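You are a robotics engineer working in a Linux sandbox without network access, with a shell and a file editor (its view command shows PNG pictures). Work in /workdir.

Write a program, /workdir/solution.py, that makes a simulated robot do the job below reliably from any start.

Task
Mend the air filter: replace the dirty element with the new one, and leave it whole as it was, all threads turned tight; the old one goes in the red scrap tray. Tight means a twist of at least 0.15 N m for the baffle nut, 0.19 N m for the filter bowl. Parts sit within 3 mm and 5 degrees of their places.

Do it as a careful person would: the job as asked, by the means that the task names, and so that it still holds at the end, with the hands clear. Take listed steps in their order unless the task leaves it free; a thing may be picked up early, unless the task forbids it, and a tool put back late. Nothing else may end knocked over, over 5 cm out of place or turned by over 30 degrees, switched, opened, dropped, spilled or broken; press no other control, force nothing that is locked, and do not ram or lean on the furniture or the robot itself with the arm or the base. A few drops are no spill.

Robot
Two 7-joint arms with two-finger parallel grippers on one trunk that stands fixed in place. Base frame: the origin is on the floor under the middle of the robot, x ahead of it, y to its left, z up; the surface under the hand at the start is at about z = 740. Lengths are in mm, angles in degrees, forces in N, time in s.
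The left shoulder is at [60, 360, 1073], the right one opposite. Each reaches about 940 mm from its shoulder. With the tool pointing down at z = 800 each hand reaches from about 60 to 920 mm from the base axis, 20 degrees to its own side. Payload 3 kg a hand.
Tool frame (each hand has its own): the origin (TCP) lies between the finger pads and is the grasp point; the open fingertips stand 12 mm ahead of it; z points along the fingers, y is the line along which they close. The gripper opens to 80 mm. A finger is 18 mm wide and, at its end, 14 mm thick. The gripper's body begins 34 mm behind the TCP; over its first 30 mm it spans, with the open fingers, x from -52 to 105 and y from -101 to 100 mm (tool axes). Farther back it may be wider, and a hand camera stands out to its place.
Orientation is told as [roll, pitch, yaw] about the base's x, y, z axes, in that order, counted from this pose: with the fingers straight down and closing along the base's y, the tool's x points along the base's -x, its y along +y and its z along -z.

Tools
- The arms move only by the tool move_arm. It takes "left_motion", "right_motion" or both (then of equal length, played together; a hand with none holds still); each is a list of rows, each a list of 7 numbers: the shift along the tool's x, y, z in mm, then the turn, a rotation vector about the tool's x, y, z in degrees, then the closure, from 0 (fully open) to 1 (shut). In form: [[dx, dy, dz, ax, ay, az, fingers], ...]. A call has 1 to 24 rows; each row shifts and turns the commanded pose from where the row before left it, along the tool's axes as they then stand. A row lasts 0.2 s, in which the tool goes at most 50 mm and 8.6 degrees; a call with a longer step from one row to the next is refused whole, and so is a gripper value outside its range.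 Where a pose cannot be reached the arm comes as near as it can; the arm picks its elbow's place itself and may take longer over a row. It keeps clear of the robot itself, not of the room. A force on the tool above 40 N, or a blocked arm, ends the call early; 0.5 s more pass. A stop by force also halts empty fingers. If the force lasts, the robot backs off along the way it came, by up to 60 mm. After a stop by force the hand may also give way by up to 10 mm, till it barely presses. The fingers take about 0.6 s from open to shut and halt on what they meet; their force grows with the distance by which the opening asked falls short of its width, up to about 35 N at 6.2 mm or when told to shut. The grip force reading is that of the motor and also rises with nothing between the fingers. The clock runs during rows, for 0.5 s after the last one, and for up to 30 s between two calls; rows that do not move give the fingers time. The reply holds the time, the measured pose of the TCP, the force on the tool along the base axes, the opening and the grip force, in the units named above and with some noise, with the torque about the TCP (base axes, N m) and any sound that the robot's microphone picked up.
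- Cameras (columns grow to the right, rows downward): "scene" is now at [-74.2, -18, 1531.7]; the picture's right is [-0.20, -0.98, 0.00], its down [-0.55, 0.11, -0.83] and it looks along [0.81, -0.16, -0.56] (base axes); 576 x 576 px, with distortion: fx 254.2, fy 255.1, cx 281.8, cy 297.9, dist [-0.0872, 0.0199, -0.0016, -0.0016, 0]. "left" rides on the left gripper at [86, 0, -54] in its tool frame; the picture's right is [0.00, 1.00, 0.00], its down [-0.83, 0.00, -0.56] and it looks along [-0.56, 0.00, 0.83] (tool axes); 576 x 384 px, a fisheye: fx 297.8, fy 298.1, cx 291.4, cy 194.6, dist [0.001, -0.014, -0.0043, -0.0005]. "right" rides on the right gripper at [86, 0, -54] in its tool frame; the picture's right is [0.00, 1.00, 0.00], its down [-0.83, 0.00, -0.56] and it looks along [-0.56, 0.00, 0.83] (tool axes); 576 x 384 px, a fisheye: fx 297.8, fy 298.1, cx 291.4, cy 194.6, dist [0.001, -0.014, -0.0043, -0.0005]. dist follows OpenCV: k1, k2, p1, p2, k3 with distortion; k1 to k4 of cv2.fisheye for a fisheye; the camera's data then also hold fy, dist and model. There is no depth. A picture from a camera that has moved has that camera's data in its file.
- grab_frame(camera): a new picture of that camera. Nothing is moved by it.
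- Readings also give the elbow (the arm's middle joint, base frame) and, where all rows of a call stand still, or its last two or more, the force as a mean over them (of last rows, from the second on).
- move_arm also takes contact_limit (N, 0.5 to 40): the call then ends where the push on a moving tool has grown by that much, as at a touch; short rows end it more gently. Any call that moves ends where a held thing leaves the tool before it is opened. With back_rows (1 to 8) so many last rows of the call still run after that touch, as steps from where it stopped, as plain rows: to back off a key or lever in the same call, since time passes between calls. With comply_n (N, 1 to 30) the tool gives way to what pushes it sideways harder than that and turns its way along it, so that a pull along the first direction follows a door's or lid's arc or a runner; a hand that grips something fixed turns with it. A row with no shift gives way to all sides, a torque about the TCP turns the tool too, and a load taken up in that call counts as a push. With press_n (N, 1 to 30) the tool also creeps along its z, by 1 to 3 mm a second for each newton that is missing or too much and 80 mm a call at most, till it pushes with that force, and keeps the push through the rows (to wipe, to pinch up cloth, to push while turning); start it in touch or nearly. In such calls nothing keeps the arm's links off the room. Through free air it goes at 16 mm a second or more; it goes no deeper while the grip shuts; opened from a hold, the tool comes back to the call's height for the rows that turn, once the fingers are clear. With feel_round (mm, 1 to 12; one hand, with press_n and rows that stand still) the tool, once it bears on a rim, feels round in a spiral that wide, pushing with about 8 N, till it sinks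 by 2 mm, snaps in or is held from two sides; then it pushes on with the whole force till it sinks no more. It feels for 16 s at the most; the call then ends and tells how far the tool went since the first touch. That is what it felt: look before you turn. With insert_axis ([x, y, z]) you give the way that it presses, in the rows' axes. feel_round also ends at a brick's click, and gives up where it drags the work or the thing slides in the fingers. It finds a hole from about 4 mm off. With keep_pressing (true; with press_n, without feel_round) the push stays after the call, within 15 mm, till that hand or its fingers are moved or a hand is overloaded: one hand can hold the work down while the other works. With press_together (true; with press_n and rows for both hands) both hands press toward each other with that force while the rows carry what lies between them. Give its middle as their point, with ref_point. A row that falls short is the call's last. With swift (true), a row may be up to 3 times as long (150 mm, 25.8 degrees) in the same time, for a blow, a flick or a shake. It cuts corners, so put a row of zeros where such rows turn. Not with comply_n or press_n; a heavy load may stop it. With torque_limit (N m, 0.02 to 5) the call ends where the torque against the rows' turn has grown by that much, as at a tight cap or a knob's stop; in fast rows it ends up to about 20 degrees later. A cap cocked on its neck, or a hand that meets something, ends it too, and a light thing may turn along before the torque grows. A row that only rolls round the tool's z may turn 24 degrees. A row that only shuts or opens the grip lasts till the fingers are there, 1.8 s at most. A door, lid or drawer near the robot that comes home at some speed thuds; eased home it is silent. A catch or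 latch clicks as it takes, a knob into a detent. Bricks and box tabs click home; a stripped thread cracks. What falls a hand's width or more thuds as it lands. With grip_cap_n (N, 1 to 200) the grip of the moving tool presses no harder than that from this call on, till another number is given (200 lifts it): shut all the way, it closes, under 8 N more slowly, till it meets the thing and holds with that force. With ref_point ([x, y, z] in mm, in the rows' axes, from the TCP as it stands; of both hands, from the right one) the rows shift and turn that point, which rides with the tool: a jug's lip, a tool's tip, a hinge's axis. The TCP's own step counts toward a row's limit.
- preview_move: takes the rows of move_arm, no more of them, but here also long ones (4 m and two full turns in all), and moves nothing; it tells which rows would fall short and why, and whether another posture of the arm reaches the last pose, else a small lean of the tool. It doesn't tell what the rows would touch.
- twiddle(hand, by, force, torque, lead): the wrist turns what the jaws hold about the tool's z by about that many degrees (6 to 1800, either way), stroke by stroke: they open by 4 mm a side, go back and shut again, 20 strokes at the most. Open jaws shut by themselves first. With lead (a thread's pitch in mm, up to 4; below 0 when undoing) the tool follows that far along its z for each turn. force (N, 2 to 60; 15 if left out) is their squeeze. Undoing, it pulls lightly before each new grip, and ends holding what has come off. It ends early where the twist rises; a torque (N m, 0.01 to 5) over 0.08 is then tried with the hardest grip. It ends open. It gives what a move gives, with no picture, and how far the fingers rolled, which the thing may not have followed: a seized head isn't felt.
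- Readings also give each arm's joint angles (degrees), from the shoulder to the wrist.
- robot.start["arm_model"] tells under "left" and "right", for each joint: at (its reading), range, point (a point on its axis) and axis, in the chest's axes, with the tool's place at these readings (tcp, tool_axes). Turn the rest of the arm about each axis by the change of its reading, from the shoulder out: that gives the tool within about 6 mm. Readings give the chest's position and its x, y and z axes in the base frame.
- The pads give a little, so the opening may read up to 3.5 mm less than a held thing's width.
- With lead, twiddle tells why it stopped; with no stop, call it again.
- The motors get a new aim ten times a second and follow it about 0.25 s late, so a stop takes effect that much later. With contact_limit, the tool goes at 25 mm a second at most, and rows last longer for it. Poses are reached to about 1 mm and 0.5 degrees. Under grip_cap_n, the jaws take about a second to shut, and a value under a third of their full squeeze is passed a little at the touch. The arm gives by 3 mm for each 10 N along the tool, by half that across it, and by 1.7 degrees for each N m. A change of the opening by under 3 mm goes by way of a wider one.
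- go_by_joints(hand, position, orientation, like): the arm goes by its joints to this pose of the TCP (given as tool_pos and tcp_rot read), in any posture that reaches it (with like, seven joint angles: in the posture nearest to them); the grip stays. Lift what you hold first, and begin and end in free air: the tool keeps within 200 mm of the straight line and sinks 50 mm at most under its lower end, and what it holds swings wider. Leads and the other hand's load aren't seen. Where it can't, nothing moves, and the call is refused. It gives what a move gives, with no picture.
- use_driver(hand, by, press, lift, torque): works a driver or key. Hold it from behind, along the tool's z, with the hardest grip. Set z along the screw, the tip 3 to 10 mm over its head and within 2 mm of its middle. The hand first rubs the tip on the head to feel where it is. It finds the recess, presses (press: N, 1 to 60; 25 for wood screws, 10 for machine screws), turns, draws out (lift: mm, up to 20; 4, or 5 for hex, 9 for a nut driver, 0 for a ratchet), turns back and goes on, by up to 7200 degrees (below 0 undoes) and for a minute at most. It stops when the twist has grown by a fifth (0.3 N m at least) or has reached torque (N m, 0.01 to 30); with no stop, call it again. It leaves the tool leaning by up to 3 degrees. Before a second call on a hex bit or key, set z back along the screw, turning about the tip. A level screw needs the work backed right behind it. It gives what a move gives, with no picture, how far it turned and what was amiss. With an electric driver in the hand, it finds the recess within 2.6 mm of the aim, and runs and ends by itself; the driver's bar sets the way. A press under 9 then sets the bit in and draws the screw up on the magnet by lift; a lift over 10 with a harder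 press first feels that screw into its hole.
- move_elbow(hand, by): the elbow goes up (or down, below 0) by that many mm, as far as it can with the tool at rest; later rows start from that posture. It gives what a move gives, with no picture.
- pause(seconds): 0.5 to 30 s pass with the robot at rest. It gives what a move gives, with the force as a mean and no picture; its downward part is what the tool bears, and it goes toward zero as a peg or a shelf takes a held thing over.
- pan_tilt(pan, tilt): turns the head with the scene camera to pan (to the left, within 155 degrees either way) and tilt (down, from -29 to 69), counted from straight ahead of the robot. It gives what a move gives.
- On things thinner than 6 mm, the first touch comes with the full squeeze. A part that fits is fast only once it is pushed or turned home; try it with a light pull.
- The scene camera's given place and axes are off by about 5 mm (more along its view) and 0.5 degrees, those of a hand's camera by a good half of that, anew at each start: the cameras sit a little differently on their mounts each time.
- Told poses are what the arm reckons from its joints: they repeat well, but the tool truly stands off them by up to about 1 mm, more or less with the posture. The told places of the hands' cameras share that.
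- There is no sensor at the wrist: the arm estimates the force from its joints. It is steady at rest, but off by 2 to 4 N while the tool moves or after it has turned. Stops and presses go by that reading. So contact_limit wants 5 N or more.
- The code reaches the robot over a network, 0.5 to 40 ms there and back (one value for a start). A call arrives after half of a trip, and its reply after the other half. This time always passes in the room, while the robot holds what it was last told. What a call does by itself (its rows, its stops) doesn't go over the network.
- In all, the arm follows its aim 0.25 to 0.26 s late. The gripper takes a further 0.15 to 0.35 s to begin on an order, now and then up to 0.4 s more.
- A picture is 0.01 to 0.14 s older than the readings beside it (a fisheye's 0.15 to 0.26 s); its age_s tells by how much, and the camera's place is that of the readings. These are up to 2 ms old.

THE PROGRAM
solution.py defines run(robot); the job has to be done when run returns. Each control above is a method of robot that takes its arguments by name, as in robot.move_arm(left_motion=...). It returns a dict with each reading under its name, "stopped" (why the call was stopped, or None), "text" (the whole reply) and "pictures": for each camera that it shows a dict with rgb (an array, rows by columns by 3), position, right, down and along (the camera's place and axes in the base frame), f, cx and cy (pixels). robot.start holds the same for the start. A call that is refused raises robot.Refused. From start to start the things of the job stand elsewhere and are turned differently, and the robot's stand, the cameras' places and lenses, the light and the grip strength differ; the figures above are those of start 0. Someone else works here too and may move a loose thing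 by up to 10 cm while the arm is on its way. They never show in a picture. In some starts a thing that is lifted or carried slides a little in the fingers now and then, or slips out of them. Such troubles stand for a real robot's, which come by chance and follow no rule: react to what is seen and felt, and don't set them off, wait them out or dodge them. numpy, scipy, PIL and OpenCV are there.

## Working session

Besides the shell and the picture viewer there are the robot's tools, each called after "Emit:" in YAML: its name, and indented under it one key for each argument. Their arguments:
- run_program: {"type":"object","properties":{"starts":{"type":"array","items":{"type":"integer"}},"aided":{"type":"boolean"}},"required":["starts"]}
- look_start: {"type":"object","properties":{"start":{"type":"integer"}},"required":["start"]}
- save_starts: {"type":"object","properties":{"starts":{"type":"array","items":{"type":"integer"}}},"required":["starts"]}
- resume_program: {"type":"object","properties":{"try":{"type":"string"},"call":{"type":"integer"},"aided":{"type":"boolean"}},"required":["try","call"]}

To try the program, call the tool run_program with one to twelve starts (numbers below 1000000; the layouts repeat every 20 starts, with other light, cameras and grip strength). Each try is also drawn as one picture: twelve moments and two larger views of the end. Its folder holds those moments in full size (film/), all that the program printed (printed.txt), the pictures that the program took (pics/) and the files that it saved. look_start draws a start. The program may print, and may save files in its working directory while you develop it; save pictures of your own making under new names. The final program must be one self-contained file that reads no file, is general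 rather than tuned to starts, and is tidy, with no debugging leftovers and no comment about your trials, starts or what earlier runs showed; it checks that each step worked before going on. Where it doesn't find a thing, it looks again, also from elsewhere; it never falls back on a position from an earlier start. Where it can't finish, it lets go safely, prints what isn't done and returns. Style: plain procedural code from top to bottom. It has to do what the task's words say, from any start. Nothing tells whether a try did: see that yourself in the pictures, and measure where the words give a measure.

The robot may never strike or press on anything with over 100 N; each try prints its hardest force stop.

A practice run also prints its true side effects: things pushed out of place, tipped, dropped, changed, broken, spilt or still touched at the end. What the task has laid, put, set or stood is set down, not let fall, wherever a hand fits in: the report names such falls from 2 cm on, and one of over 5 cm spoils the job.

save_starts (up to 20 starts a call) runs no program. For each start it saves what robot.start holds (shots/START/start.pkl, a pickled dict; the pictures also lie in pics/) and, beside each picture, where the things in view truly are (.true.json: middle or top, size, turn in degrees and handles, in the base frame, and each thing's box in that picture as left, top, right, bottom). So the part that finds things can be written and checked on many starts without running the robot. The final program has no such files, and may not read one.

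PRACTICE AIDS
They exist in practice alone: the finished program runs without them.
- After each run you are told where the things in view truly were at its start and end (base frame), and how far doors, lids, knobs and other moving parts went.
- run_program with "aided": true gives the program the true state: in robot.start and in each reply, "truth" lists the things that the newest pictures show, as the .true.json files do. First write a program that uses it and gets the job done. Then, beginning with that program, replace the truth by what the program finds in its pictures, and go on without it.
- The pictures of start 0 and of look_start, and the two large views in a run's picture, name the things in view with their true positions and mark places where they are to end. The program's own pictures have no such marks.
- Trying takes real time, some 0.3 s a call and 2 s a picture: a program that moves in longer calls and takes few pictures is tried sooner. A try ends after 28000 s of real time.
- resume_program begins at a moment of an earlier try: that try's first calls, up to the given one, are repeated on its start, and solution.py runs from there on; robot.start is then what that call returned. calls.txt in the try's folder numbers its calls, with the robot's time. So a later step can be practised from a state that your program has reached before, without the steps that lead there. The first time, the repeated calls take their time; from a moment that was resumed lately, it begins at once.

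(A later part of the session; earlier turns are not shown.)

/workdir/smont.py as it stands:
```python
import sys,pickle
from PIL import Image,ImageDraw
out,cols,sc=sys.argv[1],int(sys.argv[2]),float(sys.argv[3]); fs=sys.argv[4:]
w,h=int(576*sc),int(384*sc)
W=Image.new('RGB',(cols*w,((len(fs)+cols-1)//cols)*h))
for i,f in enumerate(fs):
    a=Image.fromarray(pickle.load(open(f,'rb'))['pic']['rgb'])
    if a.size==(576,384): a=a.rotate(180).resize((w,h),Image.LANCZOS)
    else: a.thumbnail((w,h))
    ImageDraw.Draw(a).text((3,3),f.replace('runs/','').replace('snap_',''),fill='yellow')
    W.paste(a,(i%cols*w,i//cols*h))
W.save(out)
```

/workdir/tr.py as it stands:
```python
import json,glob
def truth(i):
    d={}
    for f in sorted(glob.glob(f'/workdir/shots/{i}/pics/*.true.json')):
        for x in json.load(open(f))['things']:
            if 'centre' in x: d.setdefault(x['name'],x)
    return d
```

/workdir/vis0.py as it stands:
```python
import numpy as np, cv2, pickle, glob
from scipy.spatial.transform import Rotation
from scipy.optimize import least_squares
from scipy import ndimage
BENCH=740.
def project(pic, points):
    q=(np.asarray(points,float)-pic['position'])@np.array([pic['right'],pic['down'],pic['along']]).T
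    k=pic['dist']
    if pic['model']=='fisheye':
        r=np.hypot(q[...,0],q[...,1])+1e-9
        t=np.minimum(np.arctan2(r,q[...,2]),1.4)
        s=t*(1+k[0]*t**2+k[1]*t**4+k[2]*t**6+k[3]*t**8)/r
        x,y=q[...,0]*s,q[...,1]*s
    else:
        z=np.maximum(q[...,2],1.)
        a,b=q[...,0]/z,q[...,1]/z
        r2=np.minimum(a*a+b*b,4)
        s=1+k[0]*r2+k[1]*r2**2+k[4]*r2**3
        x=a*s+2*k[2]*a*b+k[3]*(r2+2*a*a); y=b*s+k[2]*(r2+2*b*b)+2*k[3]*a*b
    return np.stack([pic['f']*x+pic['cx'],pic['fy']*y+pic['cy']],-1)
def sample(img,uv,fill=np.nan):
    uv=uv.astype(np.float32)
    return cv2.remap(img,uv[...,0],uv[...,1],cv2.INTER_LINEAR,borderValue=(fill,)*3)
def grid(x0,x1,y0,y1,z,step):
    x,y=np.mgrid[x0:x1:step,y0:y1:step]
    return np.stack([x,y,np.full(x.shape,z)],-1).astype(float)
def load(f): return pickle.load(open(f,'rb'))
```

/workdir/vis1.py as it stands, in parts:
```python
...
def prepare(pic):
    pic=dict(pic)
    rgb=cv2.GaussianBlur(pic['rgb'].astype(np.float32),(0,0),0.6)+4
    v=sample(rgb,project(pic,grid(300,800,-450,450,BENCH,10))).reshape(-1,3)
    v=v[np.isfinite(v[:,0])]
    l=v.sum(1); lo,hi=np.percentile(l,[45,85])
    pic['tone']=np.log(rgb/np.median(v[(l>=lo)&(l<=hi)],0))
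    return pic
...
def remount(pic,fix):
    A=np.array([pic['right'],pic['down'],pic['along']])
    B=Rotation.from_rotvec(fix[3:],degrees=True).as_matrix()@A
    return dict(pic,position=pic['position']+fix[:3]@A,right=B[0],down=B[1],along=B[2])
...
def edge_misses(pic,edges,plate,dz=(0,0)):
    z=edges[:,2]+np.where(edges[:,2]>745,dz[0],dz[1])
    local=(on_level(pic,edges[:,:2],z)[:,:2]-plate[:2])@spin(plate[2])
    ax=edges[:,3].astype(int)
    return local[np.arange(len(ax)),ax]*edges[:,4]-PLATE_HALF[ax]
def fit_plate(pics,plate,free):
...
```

Emit:
run_program:
  starts: [1,2,3]
  aided: true

```text
start 1: the program ran to its end; ended at 18 s after 25 calls; force stops 0; side effects: none; picture: runs/011_start1/film.png
truly, at the start (base frame, mm): new element middle [600.0, 409.0, 758.0], turned -154.0 degrees; baffle nut middle [653.0, 60.0, 851.0], turned -90.0 degrees; filter bowl middle [653.0, 60.0, 839.0], turned -90.0 degrees; dirty element middle [653.0, 60.0, 825.0], turned -90.0 degrees; red scrap tray top [665.0, -178.0, 745.0], turned -123.0 degrees; red scrap tray middle [665.0, -178.0, 752.0], turned -123.0 degrees; filter head middle [653.0, 60.0, 795.0], turned -90.0 degrees; leaflet middle [887.0, 37.0, 873.0], turned -84.0 degrees; white spares tray middle [638.0, 262.0, 747.0], turned -64.0 degrees; orange t-shirt middle [652.0, 591.0, 780.0], its own corners (two of the hem, then the upper outer ends) [[696.0, 532.0, 745.0], [648.0, 568.0, 745.0], [659.0, 690.0, 745.0], [735.0, 552.0, 745.0]], the middle of its top edge [645.0, 616.0, 801.0], 17% lying open; blue t-shirt middle [652.0, -469.0, 780.0], its own corners (two of the hem, then the upper outer ends) [[696.0, -528.0, 745.0], [648.0, -492.0, 745.0], [659.0, -370.0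, 745.0], [735.0, -508.0, 745.0]], the middle of its top edge [645.0, -444.0, 801.0], 17% lying open; shirt basket middle [650.0, 595.0, 765.0], turned -90.0 degrees; shirt basket middle [650.0, -465.0, 765.0], turned -90.0 degrees
truly, at the end (base frame, mm): new element middle [600.0, 409.0, 758.0], turned -154.0 degrees; baffle nut middle [653.0, 60.0, 851.0], turned -90.0 degrees; filter bowl middle [653.0, 60.0, 839.0], turned -90.0 degrees; dirty element middle [653.0, 60.0, 825.0], turned -90.0 degrees; red scrap tray top [665.0, -178.0, 745.0], turned -123.0 degrees; filter head middle [653.0, 60.0, 795.0], turned -90.0 degrees; leaflet middle [887.0, 37.0, 873.0], turned -84.0 degrees; white spares tray middle [638.0, 262.0, 747.0], turned -64.0 degrees; red scrap tray middle [665.0, -178.0, 752.0], turned -123.0 degrees; blue t-shirt middle [652.0, -469.0, 780.0], its own corners (two of the hem, then the upper outer ends) [[696.0, -528.0, 745.0], [648.0, -492.0, 745.0], [659.0, -370.0, 745.0], [735.0, -508.0, 745.0]], the middle of its top edge [645.0, -444.0, 801.0], 17% lying open; shirt basket middle [650.0, -465.0, 765.0], turned -90.0 degrees
span -226.2 73.8
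11 9.7 l look [653.4, 59.9, 931.3] [0.0, 0.2, 44.1] F [-0.9, 1.1, -0.2] Tz 0.09 w 80.1 j7 72.1 
13 10.7 l look [653.3, 60.0, 931.0] [0.0, 0.2, 43.6] F [-1.4, 0.8, 0.1] Tz 0.12 w 80.1 j7 71.7 
15 12.0 l look [653.1, 59.6, 931.0] [-0.1, -0.2, -46.2] F [0.6, -0.9, -0.9] Tz 0.38 w 80.1 j7 -12.5 
17 13.0 l look [653.1, 59.5, 930.9] [0.0, 0.0, -45.9] F [0.1, -1.6, -0.8] Tz 0.33 w 80.1 j7 -12.1 
19 14.3 l look [653.0, 59.4, 930.6] [0.1, 0.0, -136.9] F [1.3, -2.3, -1.7] Tz 0.36 w 80.1 j7 -96.9 
21 15.4 l look [653.2, 59.4, 930.5] [0.2, -0.1, -136.3] F [1.6, -2.0, -1.9] Tz 0.37 w 80.1 j7 -96.5 
23 16.8 l look [653.0, 60.1, 930.3] [0.1, 0.0, 133.6] F [1.2, -2.9, -1.8] Tz 0.35 w 80.1 j7 -179.1 
25 17.8 l look [653.1, 60.1, 930.4] [0.0, 0.0, 133.9] F [1.6, -2.9, -1.5] Tz 0.35 w 80.1 j7 -178.8

start 2: the program ran to its end; ended at 18 s after 25 calls; force stops 0; side effects: none; picture: runs/011_start2/film.png
truly, at the start (base frame, mm): new element middle [646.0, 321.0, 758.0], turned 92.0 degrees; baffle nut middle [603.0, 10.0, 851.0], turned -90.0 degrees; filter bowl middle [603.0, 10.0, 839.0], turned -90.0 degrees; dirty element middle [603.0, 10.0, 825.0], turned -90.0 degrees; red scrap tray top [594.0, -219.0, 745.0], turned -93.0 degrees; red scrap tray middle [594.0, -219.0, 752.0], turned -93.0 degrees; white spares tray middle [586.0, 284.0, 747.0], turned -67.0 degrees; filter head middle [603.0, 10.0, 795.0], turned -90.0 degrees; leaflet middle [843.0, 50.0, 873.0], turned -78.0 degrees; orange t-shirt middle [602.0, 541.0, 780.0], its own corners (two of the hem, then the upper outer ends) [[646.0, 482.0, 745.0], [598.0, 518.0, 745.0], [609.0, 640.0, 745.0], [685.0, 502.0, 745.0]], the middle of its top edge [595.0, 566.0, 801.0], 17% lying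 open; shirt basket middle [600.0, 545.0, 765.0], turned -90.0 degrees; blue t-shirt middle [602.0, -519.0, 780.0], its own corners (two of the hem, then the upper outer ends) [[646.0, -578.0, 745.0], [598.0, -542.0, 745.0], [609.0, -420.0, 745.0], [685.0, -558.0, 745.0]], the middle of its top edge [595.0, -494.0, 801.0], 17% lying open; shirt basket middle [600.0, -515.0, 765.0], turned -90.0 degrees; folded blue t-shirt middle [853.0, -483.0, 771.0], turned -89.0 degrees
truly, at the end (base frame, mm): new element middle [646.0, 321.0, 758.0], turned 92.0 degrees; baffle nut middle [603.0, 10.0, 851.0], turned -90.0 degrees; filter bowl middle [603.0, 10.0, 839.0], turned -90.0 degrees; dirty element middle [603.0, 10.0, 825.0], turned -90.0 degrees; red scrap tray top [594.0, -219.0, 745.0], turned -93.0 degrees; filter head middle [603.0, 10.0, 795.0], turned -90.0 degrees; leaflet middle [843.0, 50.0, 873.0], turned -78.0 degrees; red scrap tray middle [594.0, -219.0, 752.0], turned -93.0 degrees; blue t-shirt middle [602.0, -519.0, 780.0], its own corners (two of the hem, then the upper outer ends) [[646.0, -578.0, 745.0], [598.0, -542.0, 745.0], [609.0, -420.0, 745.0], [685.0, -558.0, 745.0]], the middle of its top edge [595.0, -494.0, 801.0], 17% lying open; white spares tray middle [586.0, 284.0, 747.0], turned -67.0 degrees; shirt basket middle [600.0, -515.0, 765.0], turned -90.0 degrees
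span -232.8 67.2
11 9.8 l look [603.4, 9.5, 930.2] [0.0, 0.2, 37.5] F [-2.3, 0.8, 1.3] Tz -0.12 w 80.0 j7 72.8 
13 10.9 l look [603.4, 9.5, 930.1] [0.0, 0.2, 37.1] F [-1.9, 0.6, 1.2] Tz -0.12 w 80.0 j7 72.4 
15 12.2 l look [603.2, 10.0, 930.0] [-0.1, -0.2, -53.1] F [-1.7, 0.4, -1.0] Tz 0.2 w 80.0 j7 -12.5 
17 13.3 l look [603.1, 10.0, 930.0] [0.0, 0.0, -52.6] F [-2.1, 0.6, -1.4] Tz 0.12 w 80.0 j7 -11.9 
19 14.7 l look [603.7, 9.1, 930.9] [-0.2, 0.1, -143.5] F [-3.8, -0.2, -2.9] Tz 0.19 w 80.0 j7 -96.6 
21 15.8 l look [603.6, 9.4, 930.7] [-0.2, 0.0, -142.9] F [-3.9, 0.0, -2.8] Tz 0.25 w 80.0 j7 -96.1 
23 17.3 l look [603.3, 10.1, 930.6] [-0.3, 0.0, 126.9] F [-3.0, 1.3, -1.7] Tz 0.14 w 80.0 j7 -178.5 
25 18.4 l look [603.2, 9.8, 930.9] [-0.3, 0.0, 127.1] F [-3.4, 1.5, -1.7] Tz 0.12 w 80.0 j7 -178.3

start 3: the program ran to its end; ended at 20 s after 25 calls; force stops 0; side effects: none; picture: runs/011_start3/film.png
truly, at the start (base frame, mm): new element middle [422.0, 283.0, 758.0], turned -123.0 degrees; baffle nut middle [603.0, 110.0, 851.0], turned -90.0 degrees; filter bowl middle [603.0, 110.0, 839.0], turned -90.0 degrees; dirty element middle [603.0, 110.0, 825.0], turned -90.0 degrees; red scrap tray top [568.0, -187.0, 745.0], turned -78.0 degrees; red scrap tray middle [568.0, -187.0, 752.0], turned -78.0 degrees; blue t-shirt middle [602.0, -419.0, 780.0], its own corners (two of the hem, then the upper outer ends) [[647.0, -478.0, 745.0], [598.0, -442.0, 745.0], [609.0, -320.0, 745.0], [685.0, -457.0, 745.0]], the middle of its top edge [595.0, -394.0, 801.0], 17% lying open; white spares tray middle [611.0, 359.0, 747.0], turned -97.0 degrees; shirt basket middle [600.0, -415.0, 765.0], turned -90.0 degrees; folded blue t-shirt middle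 [853.0, -382.0, 771.0], turned -89.0 degrees; folded blue t-shirt middle [861.0, -378.0, 750.0], turned -91.0 degrees; filter head middle [603.0, 110.0, 795.0], turned -90.0 degrees; leaflet middle [807.0, 102.0, 873.0], turned -95.0 degrees; orange t-shirt middle [601.0, 641.0, 780.0], its own corners (two of the hem, then the upper outer ends) [[646.0, 582.0, 745.0], [598.0, 618.0, 745.0], [608.0, 740.0, 745.0], [685.0, 603.0, 745.0]], the middle of its top edge [595.0, 666.0, 801.0], 17% lying open; shirt basket middle [600.0, 645.0, 765.0], turned -90.0 degrees
truly, at the end (base frame, mm): new element middle [422.0, 283.0, 758.0], turned -123.0 degrees; baffle nut middle [603.0, 110.0, 851.0], turned -90.0 degrees; filter bowl middle [603.0, 110.0, 839.0], turned -90.0 degrees; dirty element middle [603.0, 110.0, 825.0], turned -90.0 degrees; red scrap tray top [568.0, -187.0, 745.0], turned -78.0 degrees; filter head middle [603.0, 110.0, 795.0], turned -90.0 degrees; leaflet middle [807.0, 102.0, 873.0], turned -95.0 degrees; blue t-shirt middle [602.0, -419.0, 780.0], its own corners (two of the hem, then the upper outer ends) [[647.0, -478.0, 745.0], [598.0, -442.0, 745.0], [609.0, -320.0, 745.0], [685.0, -457.0, 745.0]], the middle of its top edge [595.0, -394.0, 801.0], 17% lying open; white spares tray middle [611.0, 359.0, 747.0], turned -97.0 degrees; shirt basket middle [600.0, -415.0, 765.0], turned -90.0 degrees; red scrap tray middle [568.0, -187.0, 752.0], turned -78.0 degrees
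span -223.10000000000002 76.89999999999999
11 12.2 l look [602.4, 110.6, 931.1] [-0.1, 0.1, 46.6] F [-0.1, 0.8, -0.7] Tz 0.05 w 80.0 j7 72.7 
13 13.3 l look [602.4, 110.6, 931.1] [0.0, 0.1, 46.6] F [0.2, 0.7, -0.6] Tz 0.06 w 80.0 j7 72.7 
15 14.6 l look [602.5, 109.8, 930.3] [0.1, 0.1, -43.5] F [0.2, 0.6, -1.2] Tz 0.05 w 80.0 j7 -13.4 
17 15.7 l look [602.5, 110.0, 930.4] [0.1, 0.1, -42.9] F [1.1, 0.5, -1.1] Tz 0.06 w 80.0 j7 -12.9 
19 17.0 l look [602.9, 109.9, 930.6] [-0.2, 0.0, -133.4] F [1.4, -1.5, -2.2] Tz 0.06 w 80.0 j7 -99.1 
21 18.1 l look [602.4, 110.0, 930.7] [-0.2, 0.1, -133.2] F [1.3, -0.8, -1.8] Tz 0.03 w 80.0 j7 -98.8 
23 19.4 l look [602.6, 110.2, 929.9] [0.1, -0.1, 136.5] F [0.7, 0.8, -0.3] Tz 0.13 w 80.0 j7 -183.3 
25 20.5 l look [602.6, 110.2, 930.8] [0.1, -0.1, 136.9] F [0.8, 1.7, -0.9] Tz 0.05 w 80.0 j7 -183.0
```

```bash
cd /workdir && cat > t3.py <<'EOF'
from vis1 import *
np.set_printoptions(precision=2,suppress=True,linewidth=200)
for run in ['011_start1','011_start2','011_start3']:
  for tag in ('quick','plate'):
    D=[load(f) for f in sorted(glob.glob(f'runs/{run}/*{tag}.pkl'))]
    P=[prepare(d['pic']) for d in D]; c=D[0]['truth']['filter head']['centre']
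    print(run,tag,[p['age_s'] for p in P])
    for p in P: x,n,m,E=fit_plate([p],[*c[:2],0],False); print('   ',x[:3]-[*c[:2],0],n,m)
    x,n,m,E=fit_plate(P,[*c[:2],0],True); print(c,x,n,m)
    for p,e in zip(P,E):
        r=edge_misses(remount(p,x[3:]),e,x[:3]); print([ (int(e[m][0,2]),int(m.sum()),round(float(np.median(r[m])),2)) for a in (0,1) for s in (-1,1) if (m:=(e[:,3]==a)&(e[:,4]==s)).any()])
EOF
python t3.py
```

```text
011_start1 quick [0.195, 0.218, 0.217, 0.206]
    [-0.62  0.84  1.47] [34] 0.16731812230231213
    [-1.58  2.3  -2.21] [67] 0.26199288845103297
    [ 1.69  1.94 -1.91] [39] 0.02820050062524615
    [ 0.45 -0.33 -0.01] [29] 0.05409364581075238
[653.0, 60.0, 795.0] [653.86  59.36  -1.48  -1.5    0.7    6.31  -0.08  -0.28  -0.23] [33, 66, 40, 30] 0.36380466389218213
[(740, 3, 1.56), (750, 17, 0.4), (750, 13, 0.35)]
[(740, 26, 0.24), (750, 16, -0.21), (750, 1, -0.42), (750, 23, -0.16)]
[(750, 16, -0.97), (750, 1, 1.39), (750, 23, -0.23)]
[(750, 17, 0.03), (750, 13, 0.54)]
011_start1 plate [0.202, 0.201, 0.191, 0.189]
    [-1.13  0.05  0.17] [33] 0.0740420137283877
    [-1.92  3.71 -0.46] [71] 0.2748413279500852
    [ 1.39  3.19 -0.14] [41] 0.01921871524163521
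    [ 0.61 -0.82 -0.16] [29] 0.0896378224772576
[653.0, 60.0, 795.0] [653.27  60.12  -0.17  -0.1    0.23   6.23   0.16   0.06   0.04] [31, 71, 40, 30] 0.04011705538233201
[(740, 1, -0.05), (750, 16, -0.0), (750, 14, -0.04)]
[(740, 28, -0.02), (750, 17, -0.03), (750, 2, 0.12), (750, 24, -0.06)]
[(750, 16, -0.03), (750, 24, 0.01)]
[(750, 17, -0.01), (750, 13, 0.01)]
011_start2 quick [0.181, 0.171, 0.194, 0.168]
    [3.96 3.37 0.74] [40] 0.2058248816568522
    [ 1.1  -3.36 -0.11] [81] 0.22140170221292266
    [-4.14 -1.91 -0.22] [39] 0.009270569403128093
    [-2.28  5.99  0.15] [36] 0.04453638702959495
[603.0, 10.0, 795.0] [602.83  10.08   0.03   0.7    3.09   1.35  -1.64  -0.04  -0.04] [40, 81, 39, 36] 0.2570833133707957
[(740, 8, -0.08), (750, 15, -0.01), (750, 17, 0.47)]
[(750, 32, 0.25), (750, 18, -0.17), (750, 7, 0.26), (750, 24, 0.03)]
[(750, 15, -0.8), (750, 24, -0.8)]
[(750, 20, -0.21), (750, 4, 0.15), (750, 12, 0.82)]
011_start2 plate [0.193, 0.183, 0.173, 0.169]
    [3.62 2.94 0.42] [41] 0.2155818660446016
    [ 1.06 -2.76 -0.18] [81] 0.27315002272861477
    [-4.9  -0.8  -0.07] [44] 0.04766493302413366
    [-2.98  5.13 -0.24] [35] 0.10707371011483957
[603.0, 10.0, 795.0] [602.53  10.29  -0.05   0.47  -3.82   0.57  -0.07  -0.08  -0.03] [42, 81, 44, 37] 0.030010502783383686
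[(740, 8, -0.34), (750, 15, -0.02), (750, 19, -0.0)]
[(750, 32, -0.01), (750, 18, -0.04), (750, 7, 0.21), (740, 24, 0.04)]
[(750, 15, -0.02), (740, 1, -0.25), (750, 4, -0.01), (750, 24, -0.01)]
[(750, 18, 0.24), (750, 6, 0.22), (750, 13, 0.02)]
011_start3 quick [0.19, 0.213, 0.202, 0.202]
    [ 3.71 -1.92  0.93] [35] 0.24235470227110056
    [-3.43 -2.59 -0.96] [63] 0.19658578126228576
    [-4.13  3.75 -0.12] [42] 0.006083500141990328
    [ 2.3   3.98 -0.91] [31] 0.058504838410478044
[603.0, 110.0, 795.0] [602.92 109.78  -0.35   2.39  -1.44   2.94   0.11  -0.44  -0.1 ] [36, 64, 42, 31] 0.263838820105164
[(740, 5, -0.04), (750, 16, 0.44), (750, 15, -0.03)]
[(740, 24, -0.26), (750, 16, -0.57), (750, 24, 0.02)]
[(750, 16, -0.03), (740, 2, -0.06), (750, 24, 0.05)]
[(750, 16, 0.17), (740, 1, 0.22), (750, 14, -0.47)]
011_start3 plate [0.202, 0.191, 0.191, 0.214]
    [ 3.89 -1.85  0.71] [34] 0.0313535539983576
    [-3.12 -2.67 -0.04] [65] 0.26298008346510926
    [-4.47  4.27  0.23] [41] 0.007896790198600456
    [ 2.41  4.96 -0.12] [30] 0.07707847686400626
[603.0, 110.0, 795.0] [602.96 110.34   0.19   3.99  -1.4    2.42   0.09  -0.15  -0.04] [36, 65, 41, 30] 0.06288353077711761
[(740, 5, 0.22), (750, 16, -0.05), (750, 15, 0.01)]
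[(740, 24, -0.25), (750, 16, -0.05), (750, 1, 0.67), (750, 24, -0.03)]
[(750, 16, 0.03), (740, 1, 0.15), (750, 24, 0.26)]
[(750, 16, 0.16), (740, 1, 0.42), (750, 13, -0.19)]
```

```bash
cd /workdir && cat > t4.py <<'EOF'
from vis1 import *
np.set_printoptions(precision=2,suppress=True,linewidth=250)
for f,c in [('runs/009_start11/snap_008_plate.pkl',(753,60)),('runs/011_start1/snap_013_plate.pkl',(653,60)),('runs/011_start3/snap_013_plate.pkl',(603,110))]:
    p=prepare(load(f)['pic'])
    pts=np.array([[[c[0]-55+o,c[1]+20,740] for o in np.arange(16,-12,-1.)]])
    t=sample(p['tone'],project(p,pts))[0]
    print(t.T)
EOF
python t4.py; python smont.py pics/a.png 3 0.9 runs/009_start11/snap_{128,134,140,144,150,160,245,258,119}*.pkl
```

```text
[[-0.96 -0.94 -0.89 -0.88 -0.89 -0.88 -0.87 -0.85 -0.85 -0.83 -0.82 -0.83 -0.82 -0.65 -0.44 -0.36 -0.32 -0.3  -0.26 -0.24 -0.22 -0.17 -0.15 -0.13 -0.12 -0.11 -0.08 -0.06]
 [-0.78 -0.75 -0.71 -0.7  -0.69 -0.68 -0.67 -0.66 -0.64 -0.61 -0.6  -0.62 -0.67 -0.57 -0.4  -0.33 -0.31 -0.29 -0.26 -0.24 -0.21 -0.17 -0.14 -0.12 -0.1  -0.09 -0.06 -0.05]
 [-0.75 -0.73 -0.68 -0.67 -0.67 -0.66 -0.65 -0.64 -0.64 -0.61 -0.6  -0.62 -0.69 -0.58 -0.41 -0.35 -0.32 -0.29 -0.25 -0.24 -0.21 -0.17 -0.14 -0.12 -0.11 -0.09 -0.06 -0.04]]
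[[-0.67 -0.95 -1.18 -1.27 -1.09 -0.96 -0.91 -0.88 -0.89 -0.87 -0.85 -0.84 -0.83 -0.82 -0.83 -0.84 -0.83 -0.84 -0.74 -0.56 -0.45 -0.41 -0.38 -0.36 -0.33 -0.3  -0.28 -0.26]
 [-0.64 -0.93 -1.13 -1.18 -0.98 -0.84 -0.81 -0.79 -0.77 -0.74 -0.72 -0.72 -0.69 -0.68 -0.67 -0.68 -0.67 -0.67 -0.63 -0.51 -0.43 -0.4  -0.39 -0.37 -0.33 -0.29 -0.28 -0.26]
 [-0.54 -0.83 -1.06 -1.14 -0.95 -0.81 -0.76 -0.74 -0.74 -0.71 -0.68 -0.68 -0.66 -0.65 -0.66 -0.66 -0.65 -0.67 -0.63 -0.49 -0.41 -0.39 -0.38 -0.36 -0.31 -0.27 -0.26 -0.24]]
[[-0.87 -0.85 -0.83 -0.8  -0.8  -0.8  -0.8  -0.8  -0.8  -0.79 -0.78 -0.79 -0.75 -0.6  -0.45 -0.39 -0.37 -0.34 -0.3  -0.27 -0.25 -0.23 -0.21 -0.19 -0.18 -0.16 -0.15 -0.13]
 [-0.74 -0.72 -0.71 -0.68 -0.67 -0.67 -0.67 -0.66 -0.65 -0.64 -0.64 -0.65 -0.64 -0.53 -0.42 -0.38 -0.36 -0.33 -0.3  -0.27 -0.25 -0.22 -0.2  -0.19 -0.17 -0.15 -0.14 -0.12]
 [-0.71 -0.69 -0.67 -0.65 -0.64 -0.64 -0.64 -0.64 -0.62 -0.61 -0.61 -0.64 -0.64 -0.54 -0.42 -0.37 -0.35 -0.32 -0.29 -0.26 -0.24 -0.21 -0.19 -0.18 -0.16 -0.15 -0.13 -0.11]]
```

View /workdir/pics/a.png

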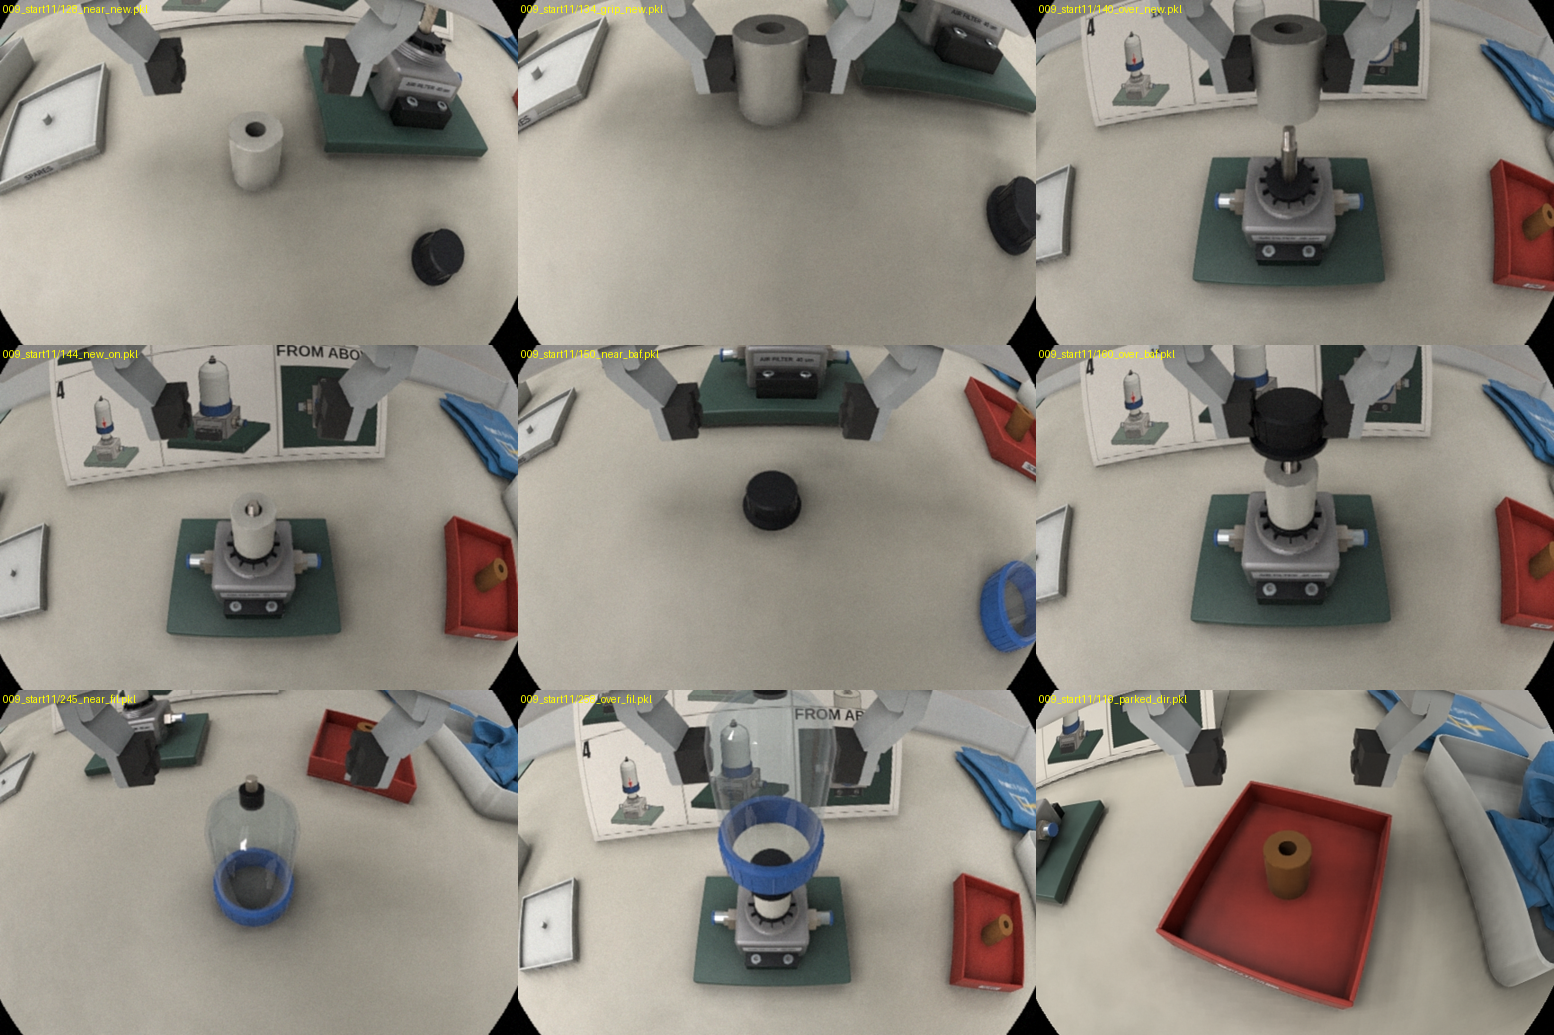

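```bash
cd /workdir && ls runs/009_start11/film; python - <<'EOF'
from tr import truth
import numpy as np
SH={'l':np.array([60,360.]),'r':np.array([60,-360.])}
for i in range(20):
    t=truth(i); c=np.array(t['filter head']['centre'][:2]); e=np.array(t['new element']['centre'][:2]); r=np.array(t['red scrap tray']['centre'][:2]); l=np.array(t['leaflet']['centre'][:2])
    R=lambda p:[int(np.linalg.norm(p-SH[k])) for k in 'lr']
    print(i,c,R(c),'el',e-c,R(e),'tray',r-c,R(r),'leaf',l-c,round(t['leaflet']['yaw']+90))
EOF
```

```text
00_0s.png
01_17s.png
02_44s.png
03_67s.png
04_99s.png
05_123s.png
06_156s.png
07_184s.png
08_229s.png
09_269s.png
10_333s.png
11_384s.png
0 [653. -40.] [715, 673] el [-30. 178.] [605, 751] tray [ -27. -241.] [855, 571] leaf [235.  51.] 1
1 [653.  60.] [664, 726] el [-53. 349.] [542, 939] tray [  12. -238.] [809, 631] leaf [234. -23.] 6
2 [603.  10.] [646, 657] el [ 43. 311.] [587, 898] tray [  -9. -229.] [787, 552] leaf [240.  40.] 12
3 [603. 110.] [597, 718] el [-181.  173.] [370, 737] tray [ -35. -297.] [746, 536] leaf [204.  -8.] -5
4 [603. -40.] [674, 630] el [-166.  126.] [466, 583] tray [   3. -265.] [860, 548] leaf [210.  52.] 3Traceback (most recent call last):
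  File "<stdin>", line 5, in <module>
KeyError: 'leaflet'
```

View /workdir/runs/009_start11/film.png

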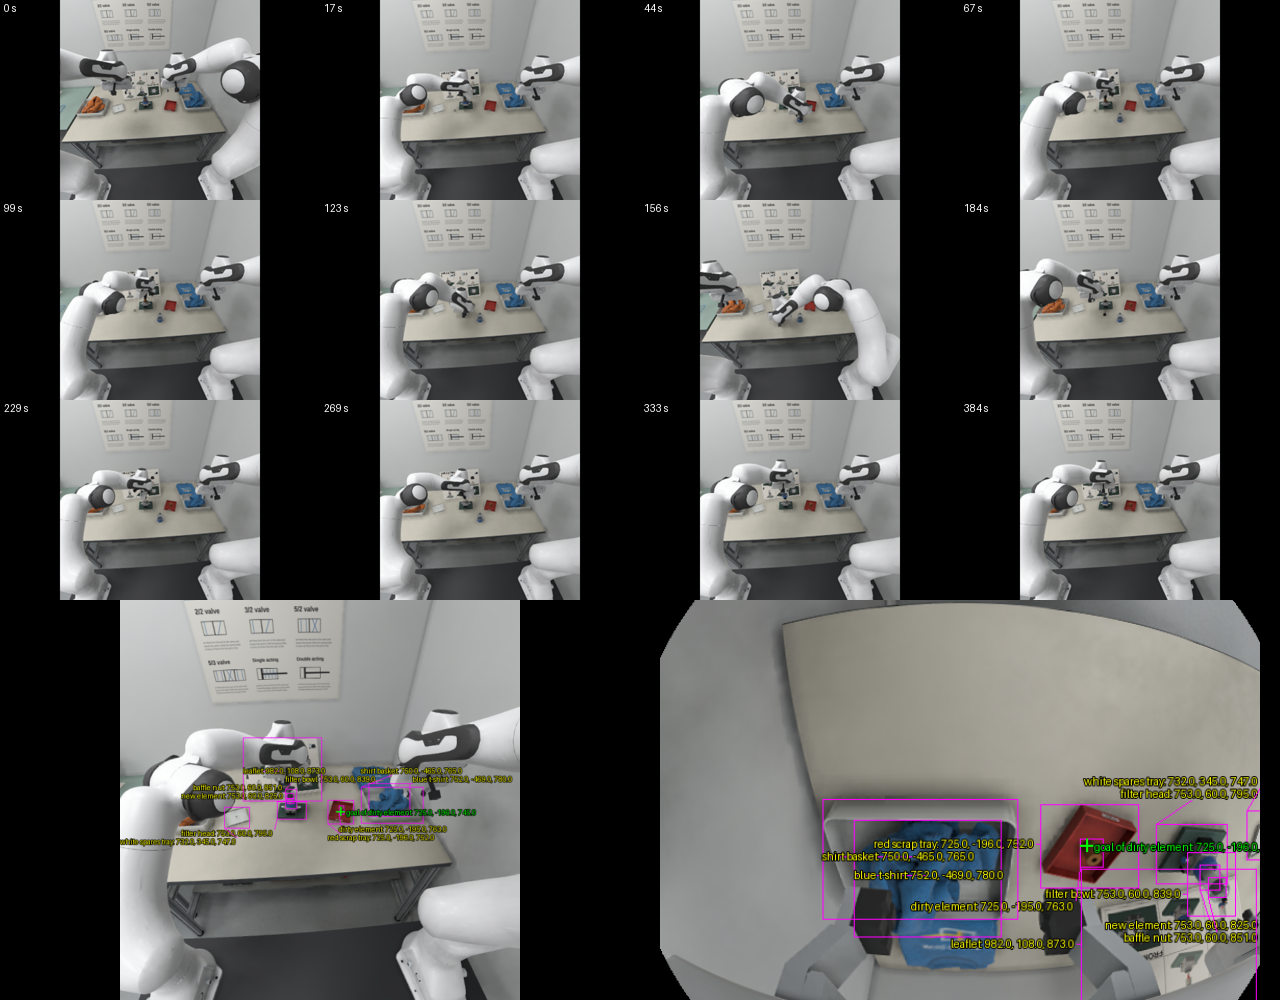

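```bash
cd /workdir && python - <<'EOF'
from tr import truth
import numpy as np
SH={'l':np.array([60,360.]),'r':np.array([60,-360.])}
for i in range(20):
    t=truth(i); c=np.array(t['filter head']['centre'][:2]); e=np.array(t['new element']['centre'][:2]) if 'new element' in t else c; r=np.array(t['red scrap tray']['centre'][:2]); L=t.get('leaflet')
    R=lambda p:[int(np.linalg.norm(p-SH[k])) for k in 'lr']
    print(i,c,R(c),'el',e-c,R(e),'tray',r-c,R(r),'leaf',L and (np.array(L['centre'][:2])-c,round(L['yaw']+90)))
print(t['new element']); print(t['filter bowl']); print(t['baffle nut']); print(t['leaflet']); print(t['red scrap tray'])
import pickle
for i in range(20):
    s=pickle.load(open(f'shots/{i}/start.pkl','rb')); print(i,s['left_tool_pos'],s['left_tcp_rot'],s['right_tool_pos'],s['right_tcp_rot'],s['chest position'])
EOF
```

```text
0 [653. -40.] [715, 673] el [-30. 178.] [605, 751] tray [ -27. -241.] [855, 571] leaf (array([235.,  51.]), 1)
1 [653.  60.] [664, 726] el [-53. 349.] [542, 939] tray [  12. -238.] [809, 631] leaf (array([234., -23.]), 6)
2 [603.  10.] [646, 657] el [ 43. 311.] [587, 898] tray [  -9. -229.] [787, 552] leaf (array([240.,  40.]), 12)
3 [603. 110.] [597, 718] el [-181.  173.] [370, 737] tray [ -35. -297.] [746, 536] leaf (array([204.,  -8.]), -5)
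4 [603. -40.] [674, 630] el [-166.  126.] [466, 583] tray [   3. -265.] [860, 548] leaf (array([210.,  52.]), 3)
5 [653.  60.] [664, 726] el [ 18. 120.] [636, 815] tray [ -45. -208.] [747, 587] leaf None
6 [603.  60.] [620, 686] el [-86.  97.] [500, 690] tray [ -33. -253.] [752, 536] leaf (array([215.,  58.]), -3)
7 [603.  60.] [620, 686] el [-197.  196.] [361, 706] tray [   2. -255.] [777, 569] leaf (array([208.,  13.]), 3)
8 [703.  10.] [732, 741] el [ -4. 118.] [679, 804] tray [  19. -272.] [908, 669] leaf None
9 [603. -90.] [705, 606] el [123. 283.] [686, 865] tray [  -4. -242.] [877, 539] leaf (array([204.,  30.]), -4)
10 [603. -40.] [674, 630] el [-155.  156.] [458, 614] tray [ -24. -204.] [796, 531] leaf (array([238., -58.]), 5)
11 [753.  60.] [755, 810] el [-66. 111.] [654, 821] tray [ -28. -256.] [866, 684] leaf None
12 [753. 110.] [736, 837] el [-115.   84.] [601, 800] tray [ -45. -283.] [839, 674] leaf None
13 [703.  10.] [732, 741] el [-213.  157.] [471, 680] tray [ -20. -223.] [846, 640] leaf None
14 [653. -90.] [744, 651] el [ -3. 140.] [666, 718] tray [ -48. -224.] [866, 546] leaf None
15 [603. -90.] [705, 606] el [-80. 116.] [570, 602] tray [ -20. -282.] [899, 523] leaf (array([241., -19.]), 1)
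16 [753. -90.] [826, 743] el [-95. 135.] [675, 722] tray [ -34. -246.] [958, 659] leaf None
17 [653.  10.] [688, 698] el [ 13. 247.] [614, 864] tray [   2. -216.] [821, 614] leaf None
18 [653. -90.] [744, 651] el [-19. 280.] [598, 794] tray [ -35. -281.] [919, 558] leaf (array([214.,  23.]), 9)
19 [703. -90.] [784, 697] el [-116.  245.] [565, 736] tray [ -31. -278.] [951, 612] leaf (array([219.,  51.]), -11)
{'name': 'new element', 'centre': [587.0, 155.0, 758.0], 'size': [26.0, 26.0, 36.0], 'yaw': 152.0, 'tilt': 0, 'foot_top_z': [740.0, 776.0], 'box': [293, 73, 316, 101]}
{'name': 'filter bowl', 'centre': [703.0, -90.0, 839.0], 'size': [52.0, 52.0, 93.0], 'yaw': -90.0, 'tilt': 0, 'foot_top_z': [792.0, 885.0], 'box': [91, 167, 146, 232]}
{'name': 'baffle nut', 'centre': [703.0, -90.0, 851.0], 'size': [32.0, 32.0, 16.0], 'yaw': -90.0, 'tilt': 0, 'foot_top_z': [843.0, 859.0], 'box': [100, 195, 125, 219]}
{'name': 'leaflet', 'centre': [922.0, -39.0, 873.0], 'size': [420.0, 193.0, 265.0], 'yaw': -101.0, 'tilt': 0, 'foot_top_z': [740.0, 1005.0], 'box': [34, 207, 318, 421]}
{'name': 'red scrap tray', 'centre': [672.0, -368.0, 752.0], 'size': [110.0, 130.0, 25.0], 'yaw': -79.0, 'tilt': 0, 'foot_top_z': [740.0, 765.0], 'box': [-5, 113, 62, 197]}
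0 [565.3, 140.4, 1099.7] [0.0, 0.0, 0.0] [522.9, -262.1, 1044.4] [0.0, -0.1, 0.1] [-0.1, 0.0, 1072.9]
1 [550.6, 357.4, 1095.3] [0.0, 0.0, 0.0] [675.6, -132.7, 1035.6] [0.0, 0.0, -0.1] [0.1, -0.2, 1072.9]
2 [585.8, 295.6, 1086.4] [0.0, 0.0, 0.0] [642.7, -199.3, 1046.1] [0.0, 0.0, 0.0] [0.1, 0.3, 1073.0]
3 [495.2, 343.6, 1048.1] [0.0, 0.0, 0.1] [637.0, -210.7, 1012.0] [0.0, 0.0, 0.1] [0.0, -0.0, 1073.0]
4 [547.0, 181.5, 1041.7] [0.0, 0.0, 0.0] [582.0, -371.0, 1089.3] [0.1, 0.0, 0.0] [0.1, -0.1, 1073.1]
5 [537.7, 209.6, 1119.9] [0.0, 0.0, 0.0] [573.4, -201.7, 1032.1] [0.0, 0.0, 0.1] [-0.1, -0.1, 1073.0]
6 [554.4, 264.9, 1064.8] [0.0, 0.0, 0.0] [502.8, -165.0, 1050.6] [0.0, -0.1, 0.1] [0.0, -0.1, 1073.0]
7 [587.1, 364.1, 1036.6] [0.0, 0.0, 0.0] [588.2, -197.0, 1088.5] [0.0, 0.0, 0.0] [0.1, -0.0, 1072.9]
8 [475.0, 197.8, 1101.6] [0.0, 0.0, 0.1] [507.3, -181.9, 1087.2] [0.0, 0.0, 0.0] [-0.0, -0.1, 1072.9]
9 [644.1, 196.1, 1080.7] [0.0, 0.0, 0.0] [492.9, -339.6, 1072.2] [0.0, 0.0, -0.1] [-0.0, -0.0, 1072.8]
10 [498.4, 187.1, 1025.6] [0.0, 0.0, 0.0] [527.0, -303.1, 1015.9] [0.0, 0.0, 0.1] [-0.2, 0.0, 1073.0]
11 [549.0, 220.1, 1073.0] [0.0, 0.0, 0.0] [618.8, -180.5, 1021.8] [0.0, 0.0, 0.0] [0.1, 0.1, 1073.0]
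12 [599.4, 319.8, 1014.9] [0.0, 0.0, 0.0] [573.9, -164.6, 1106.0] [0.0, 0.0, 0.0] [0.0, -0.1, 1073.1]
13 [573.6, 259.0, 1062.0] [0.0, 0.0, 0.0] [545.5, -209.8, 1103.5] [0.0, 0.0, 0.0] [-0.0, -0.0, 1072.9]
14 [559.2, 112.6, 1113.7] [0.0, 0.0, 0.1] [472.2, -363.5, 1027.0] [0.0, 0.0, 0.1] [0.1, -0.1, 1073.0]
15 [614.7, 187.2, 1015.5] [0.0, 0.0, 0.0] [453.4, -251.5, 1053.2] [0.0, 0.0, 0.1] [-0.0, 0.0, 1073.0]
16 [619.7, 111.4, 1044.0] [0.0, 0.0, 0.0] [510.8, -370.3, 1120.2] [0.0, 0.0, 0.0] [-0.1, 0.1, 1072.8]
17 [471.2, 225.5, 1022.0] [0.0, 0.0, 0.0] [556.5, -176.0, 1071.4] [0.0, 0.0, 0.1] [-0.3, -0.1, 1072.9]
18 [649.7, 235.8, 1040.3] [0.0, 0.0, 0.0] [536.1, -320.3, 1115.2] [0.0, 0.0, 0.0] [-0.0, 0.0, 1073.1]
19 [588.0, 140.2, 1065.8] [0.0, 0.1, 0.1] [465.1, -302.6, 1014.6] [0.0, 0.0, 0.1] [0.1, 0.3, 1073.0]
```

```bash
cd /workdir && ls parts; cat > t5.py <<'EOF'
from vis1 import *
np.set_printoptions(precision=2,suppress=True,linewidth=250)
def ring(c,r,z,a0=0,a1=360):
    a=np.radians(np.linspace(a0,a1,24)); return np.stack([c[0]+r*np.cos(a),c[1]+r*np.sin(a),np.full(24,z)],-1)[None]
for f in sorted(glob.glob('runs/009_start*/snap*.pkl')):
    if not any(k in f for k in ('far','near','parked','nut_on')): continue
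    d=load(f); p=prepare(d['pic']); T=d['truth']; out=[]
    def q(tag,pts):
        t=sample(p['tone'],project(p,pts))[0]
        if np.isfinite(t).all(): out.append(f"{tag} {np.median(t,0)}")
    for n,x in T.items():
        c=x['centre']
        if n=='baffle nut' and ('baf' in f or 'nut' in f): q('nut',ring(c,8,c[2]+8)); q('side',ring(c,13,c[2],130,230))
        if n=='dirty element' and 'dir' in f: q('dirty',ring(c,9,c[2]+18)); q('side',ring(c,13,c[2]-12,130,230))
        if n=='new element' and 'new' in f: q('new',ring(c,9,c[2]+18)); q('bore',ring(c,1.5,c[2]+18)); q('side',ring(c,13,c[2],130,230))
        if n=='filter bowl' and 'fil' in f: q('collar',ring(c,26,c[2]-40,130,230)); q('far',ring(c,23,c[2]-38,-50,50))
    print(f[9:],*out)
EOF
python t5.py
```

```text
start11/snap_037_parked_fil.pkl collar [-1.08 -0.8  -0.47] far [-1.1  -0.89 -0.48]
start11/snap_040_nut_on.pkl nut [-1.64 -1.59 -1.47] side [-1.77 -1.77 -1.66]
start11/snap_079_parked_baf.pkl nut [-1.6  -1.54 -1.42] side [-1.89 -1.84 -1.77]
start11/snap_083_far_dir.pkl dirty [-0.54 -0.88 -1.35] side [-0.78 -1.13 -1.53]
start11/snap_086_near_dir.pkl dirty [-0.63 -0.99 -1.45] side [-0.6  -0.99 -1.49]
start11/snap_098_parked_dir.pkl dirty [-0.57 -0.92 -1.37] side [-1.07 -1.41 -1.78]
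start11/snap_104_far_dir.pkl dirty [-0.33 -0.67 -1.07] side [-0.75 -1.08 -1.47]
start11/snap_107_near_dir.pkl dirty [-0.45 -0.79 -1.22] side [-0.8  -1.17 -1.62]
start11/snap_119_parked_dir.pkl dirty [-0.3  -0.65 -1.09] side [-0.71 -1.17 -1.59]
start11/snap_125_far_new.pkl new [-0.02 -0.01  0.01] bore [-1.24 -1.25 -1.23] side [-0.38 -0.38 -0.38]
start11/snap_128_near_new.pkl new [-0.17 -0.16 -0.14] bore [-1.49 -1.46 -1.45] side [-0.27 -0.26 -0.26]
start11/snap_147_far_baf.pkl nut [-1.62 -1.57 -1.44] side [-1.78 -1.76 -1.67]
start11/snap_150_near_baf.pkl nut [-1.65 -1.61 -1.5 ] side [-2.02 -2.   -1.89]
start11/snap_242_far_fil.pkl collar [-1.04 -0.76 -0.33] far [-1.02 -0.85 -0.51]
start11/snap_245_near_fil.pkl collar [-1.18 -0.87 -0.43] far [-1.22 -0.99 -0.62]
start4/snap_038_parked_fil.pkl collar [-0.98 -0.68 -0.22] far [-0.88 -0.65 -0.32]
start4/snap_041_nut_on.pkl nut [-1.54 -1.48 -1.37] side [-1.72 -1.66 -1.56]
start4/snap_077_parked_baf.pkl nut [-1.52 -1.47 -1.34] side [-1.46 -1.42 -1.36]
start4/snap_081_far_dir.pkl dirty [-0.41 -0.76 -1.17] side [-0.57 -0.93 -1.41]
start4/snap_084_near_dir.pkl dirty [-0.58 -0.93 -1.34] side [-0.55 -0.92 -1.42]
start4/snap_099_parked_dir.pkl dirty [-0.4  -0.77 -1.18] side [-0.78 -1.25 -1.68]
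start4/snap_103_far_new.pkl new [0.13 0.15 0.17] bore [-0.91 -0.89 -0.88] side [-0.1  -0.1  -0.11]
start4/snap_106_near_new.pkl new [-0.    0.    0.02] bore [-0.31 -0.29 -0.28] side [-0.1  -0.1  -0.11]
```

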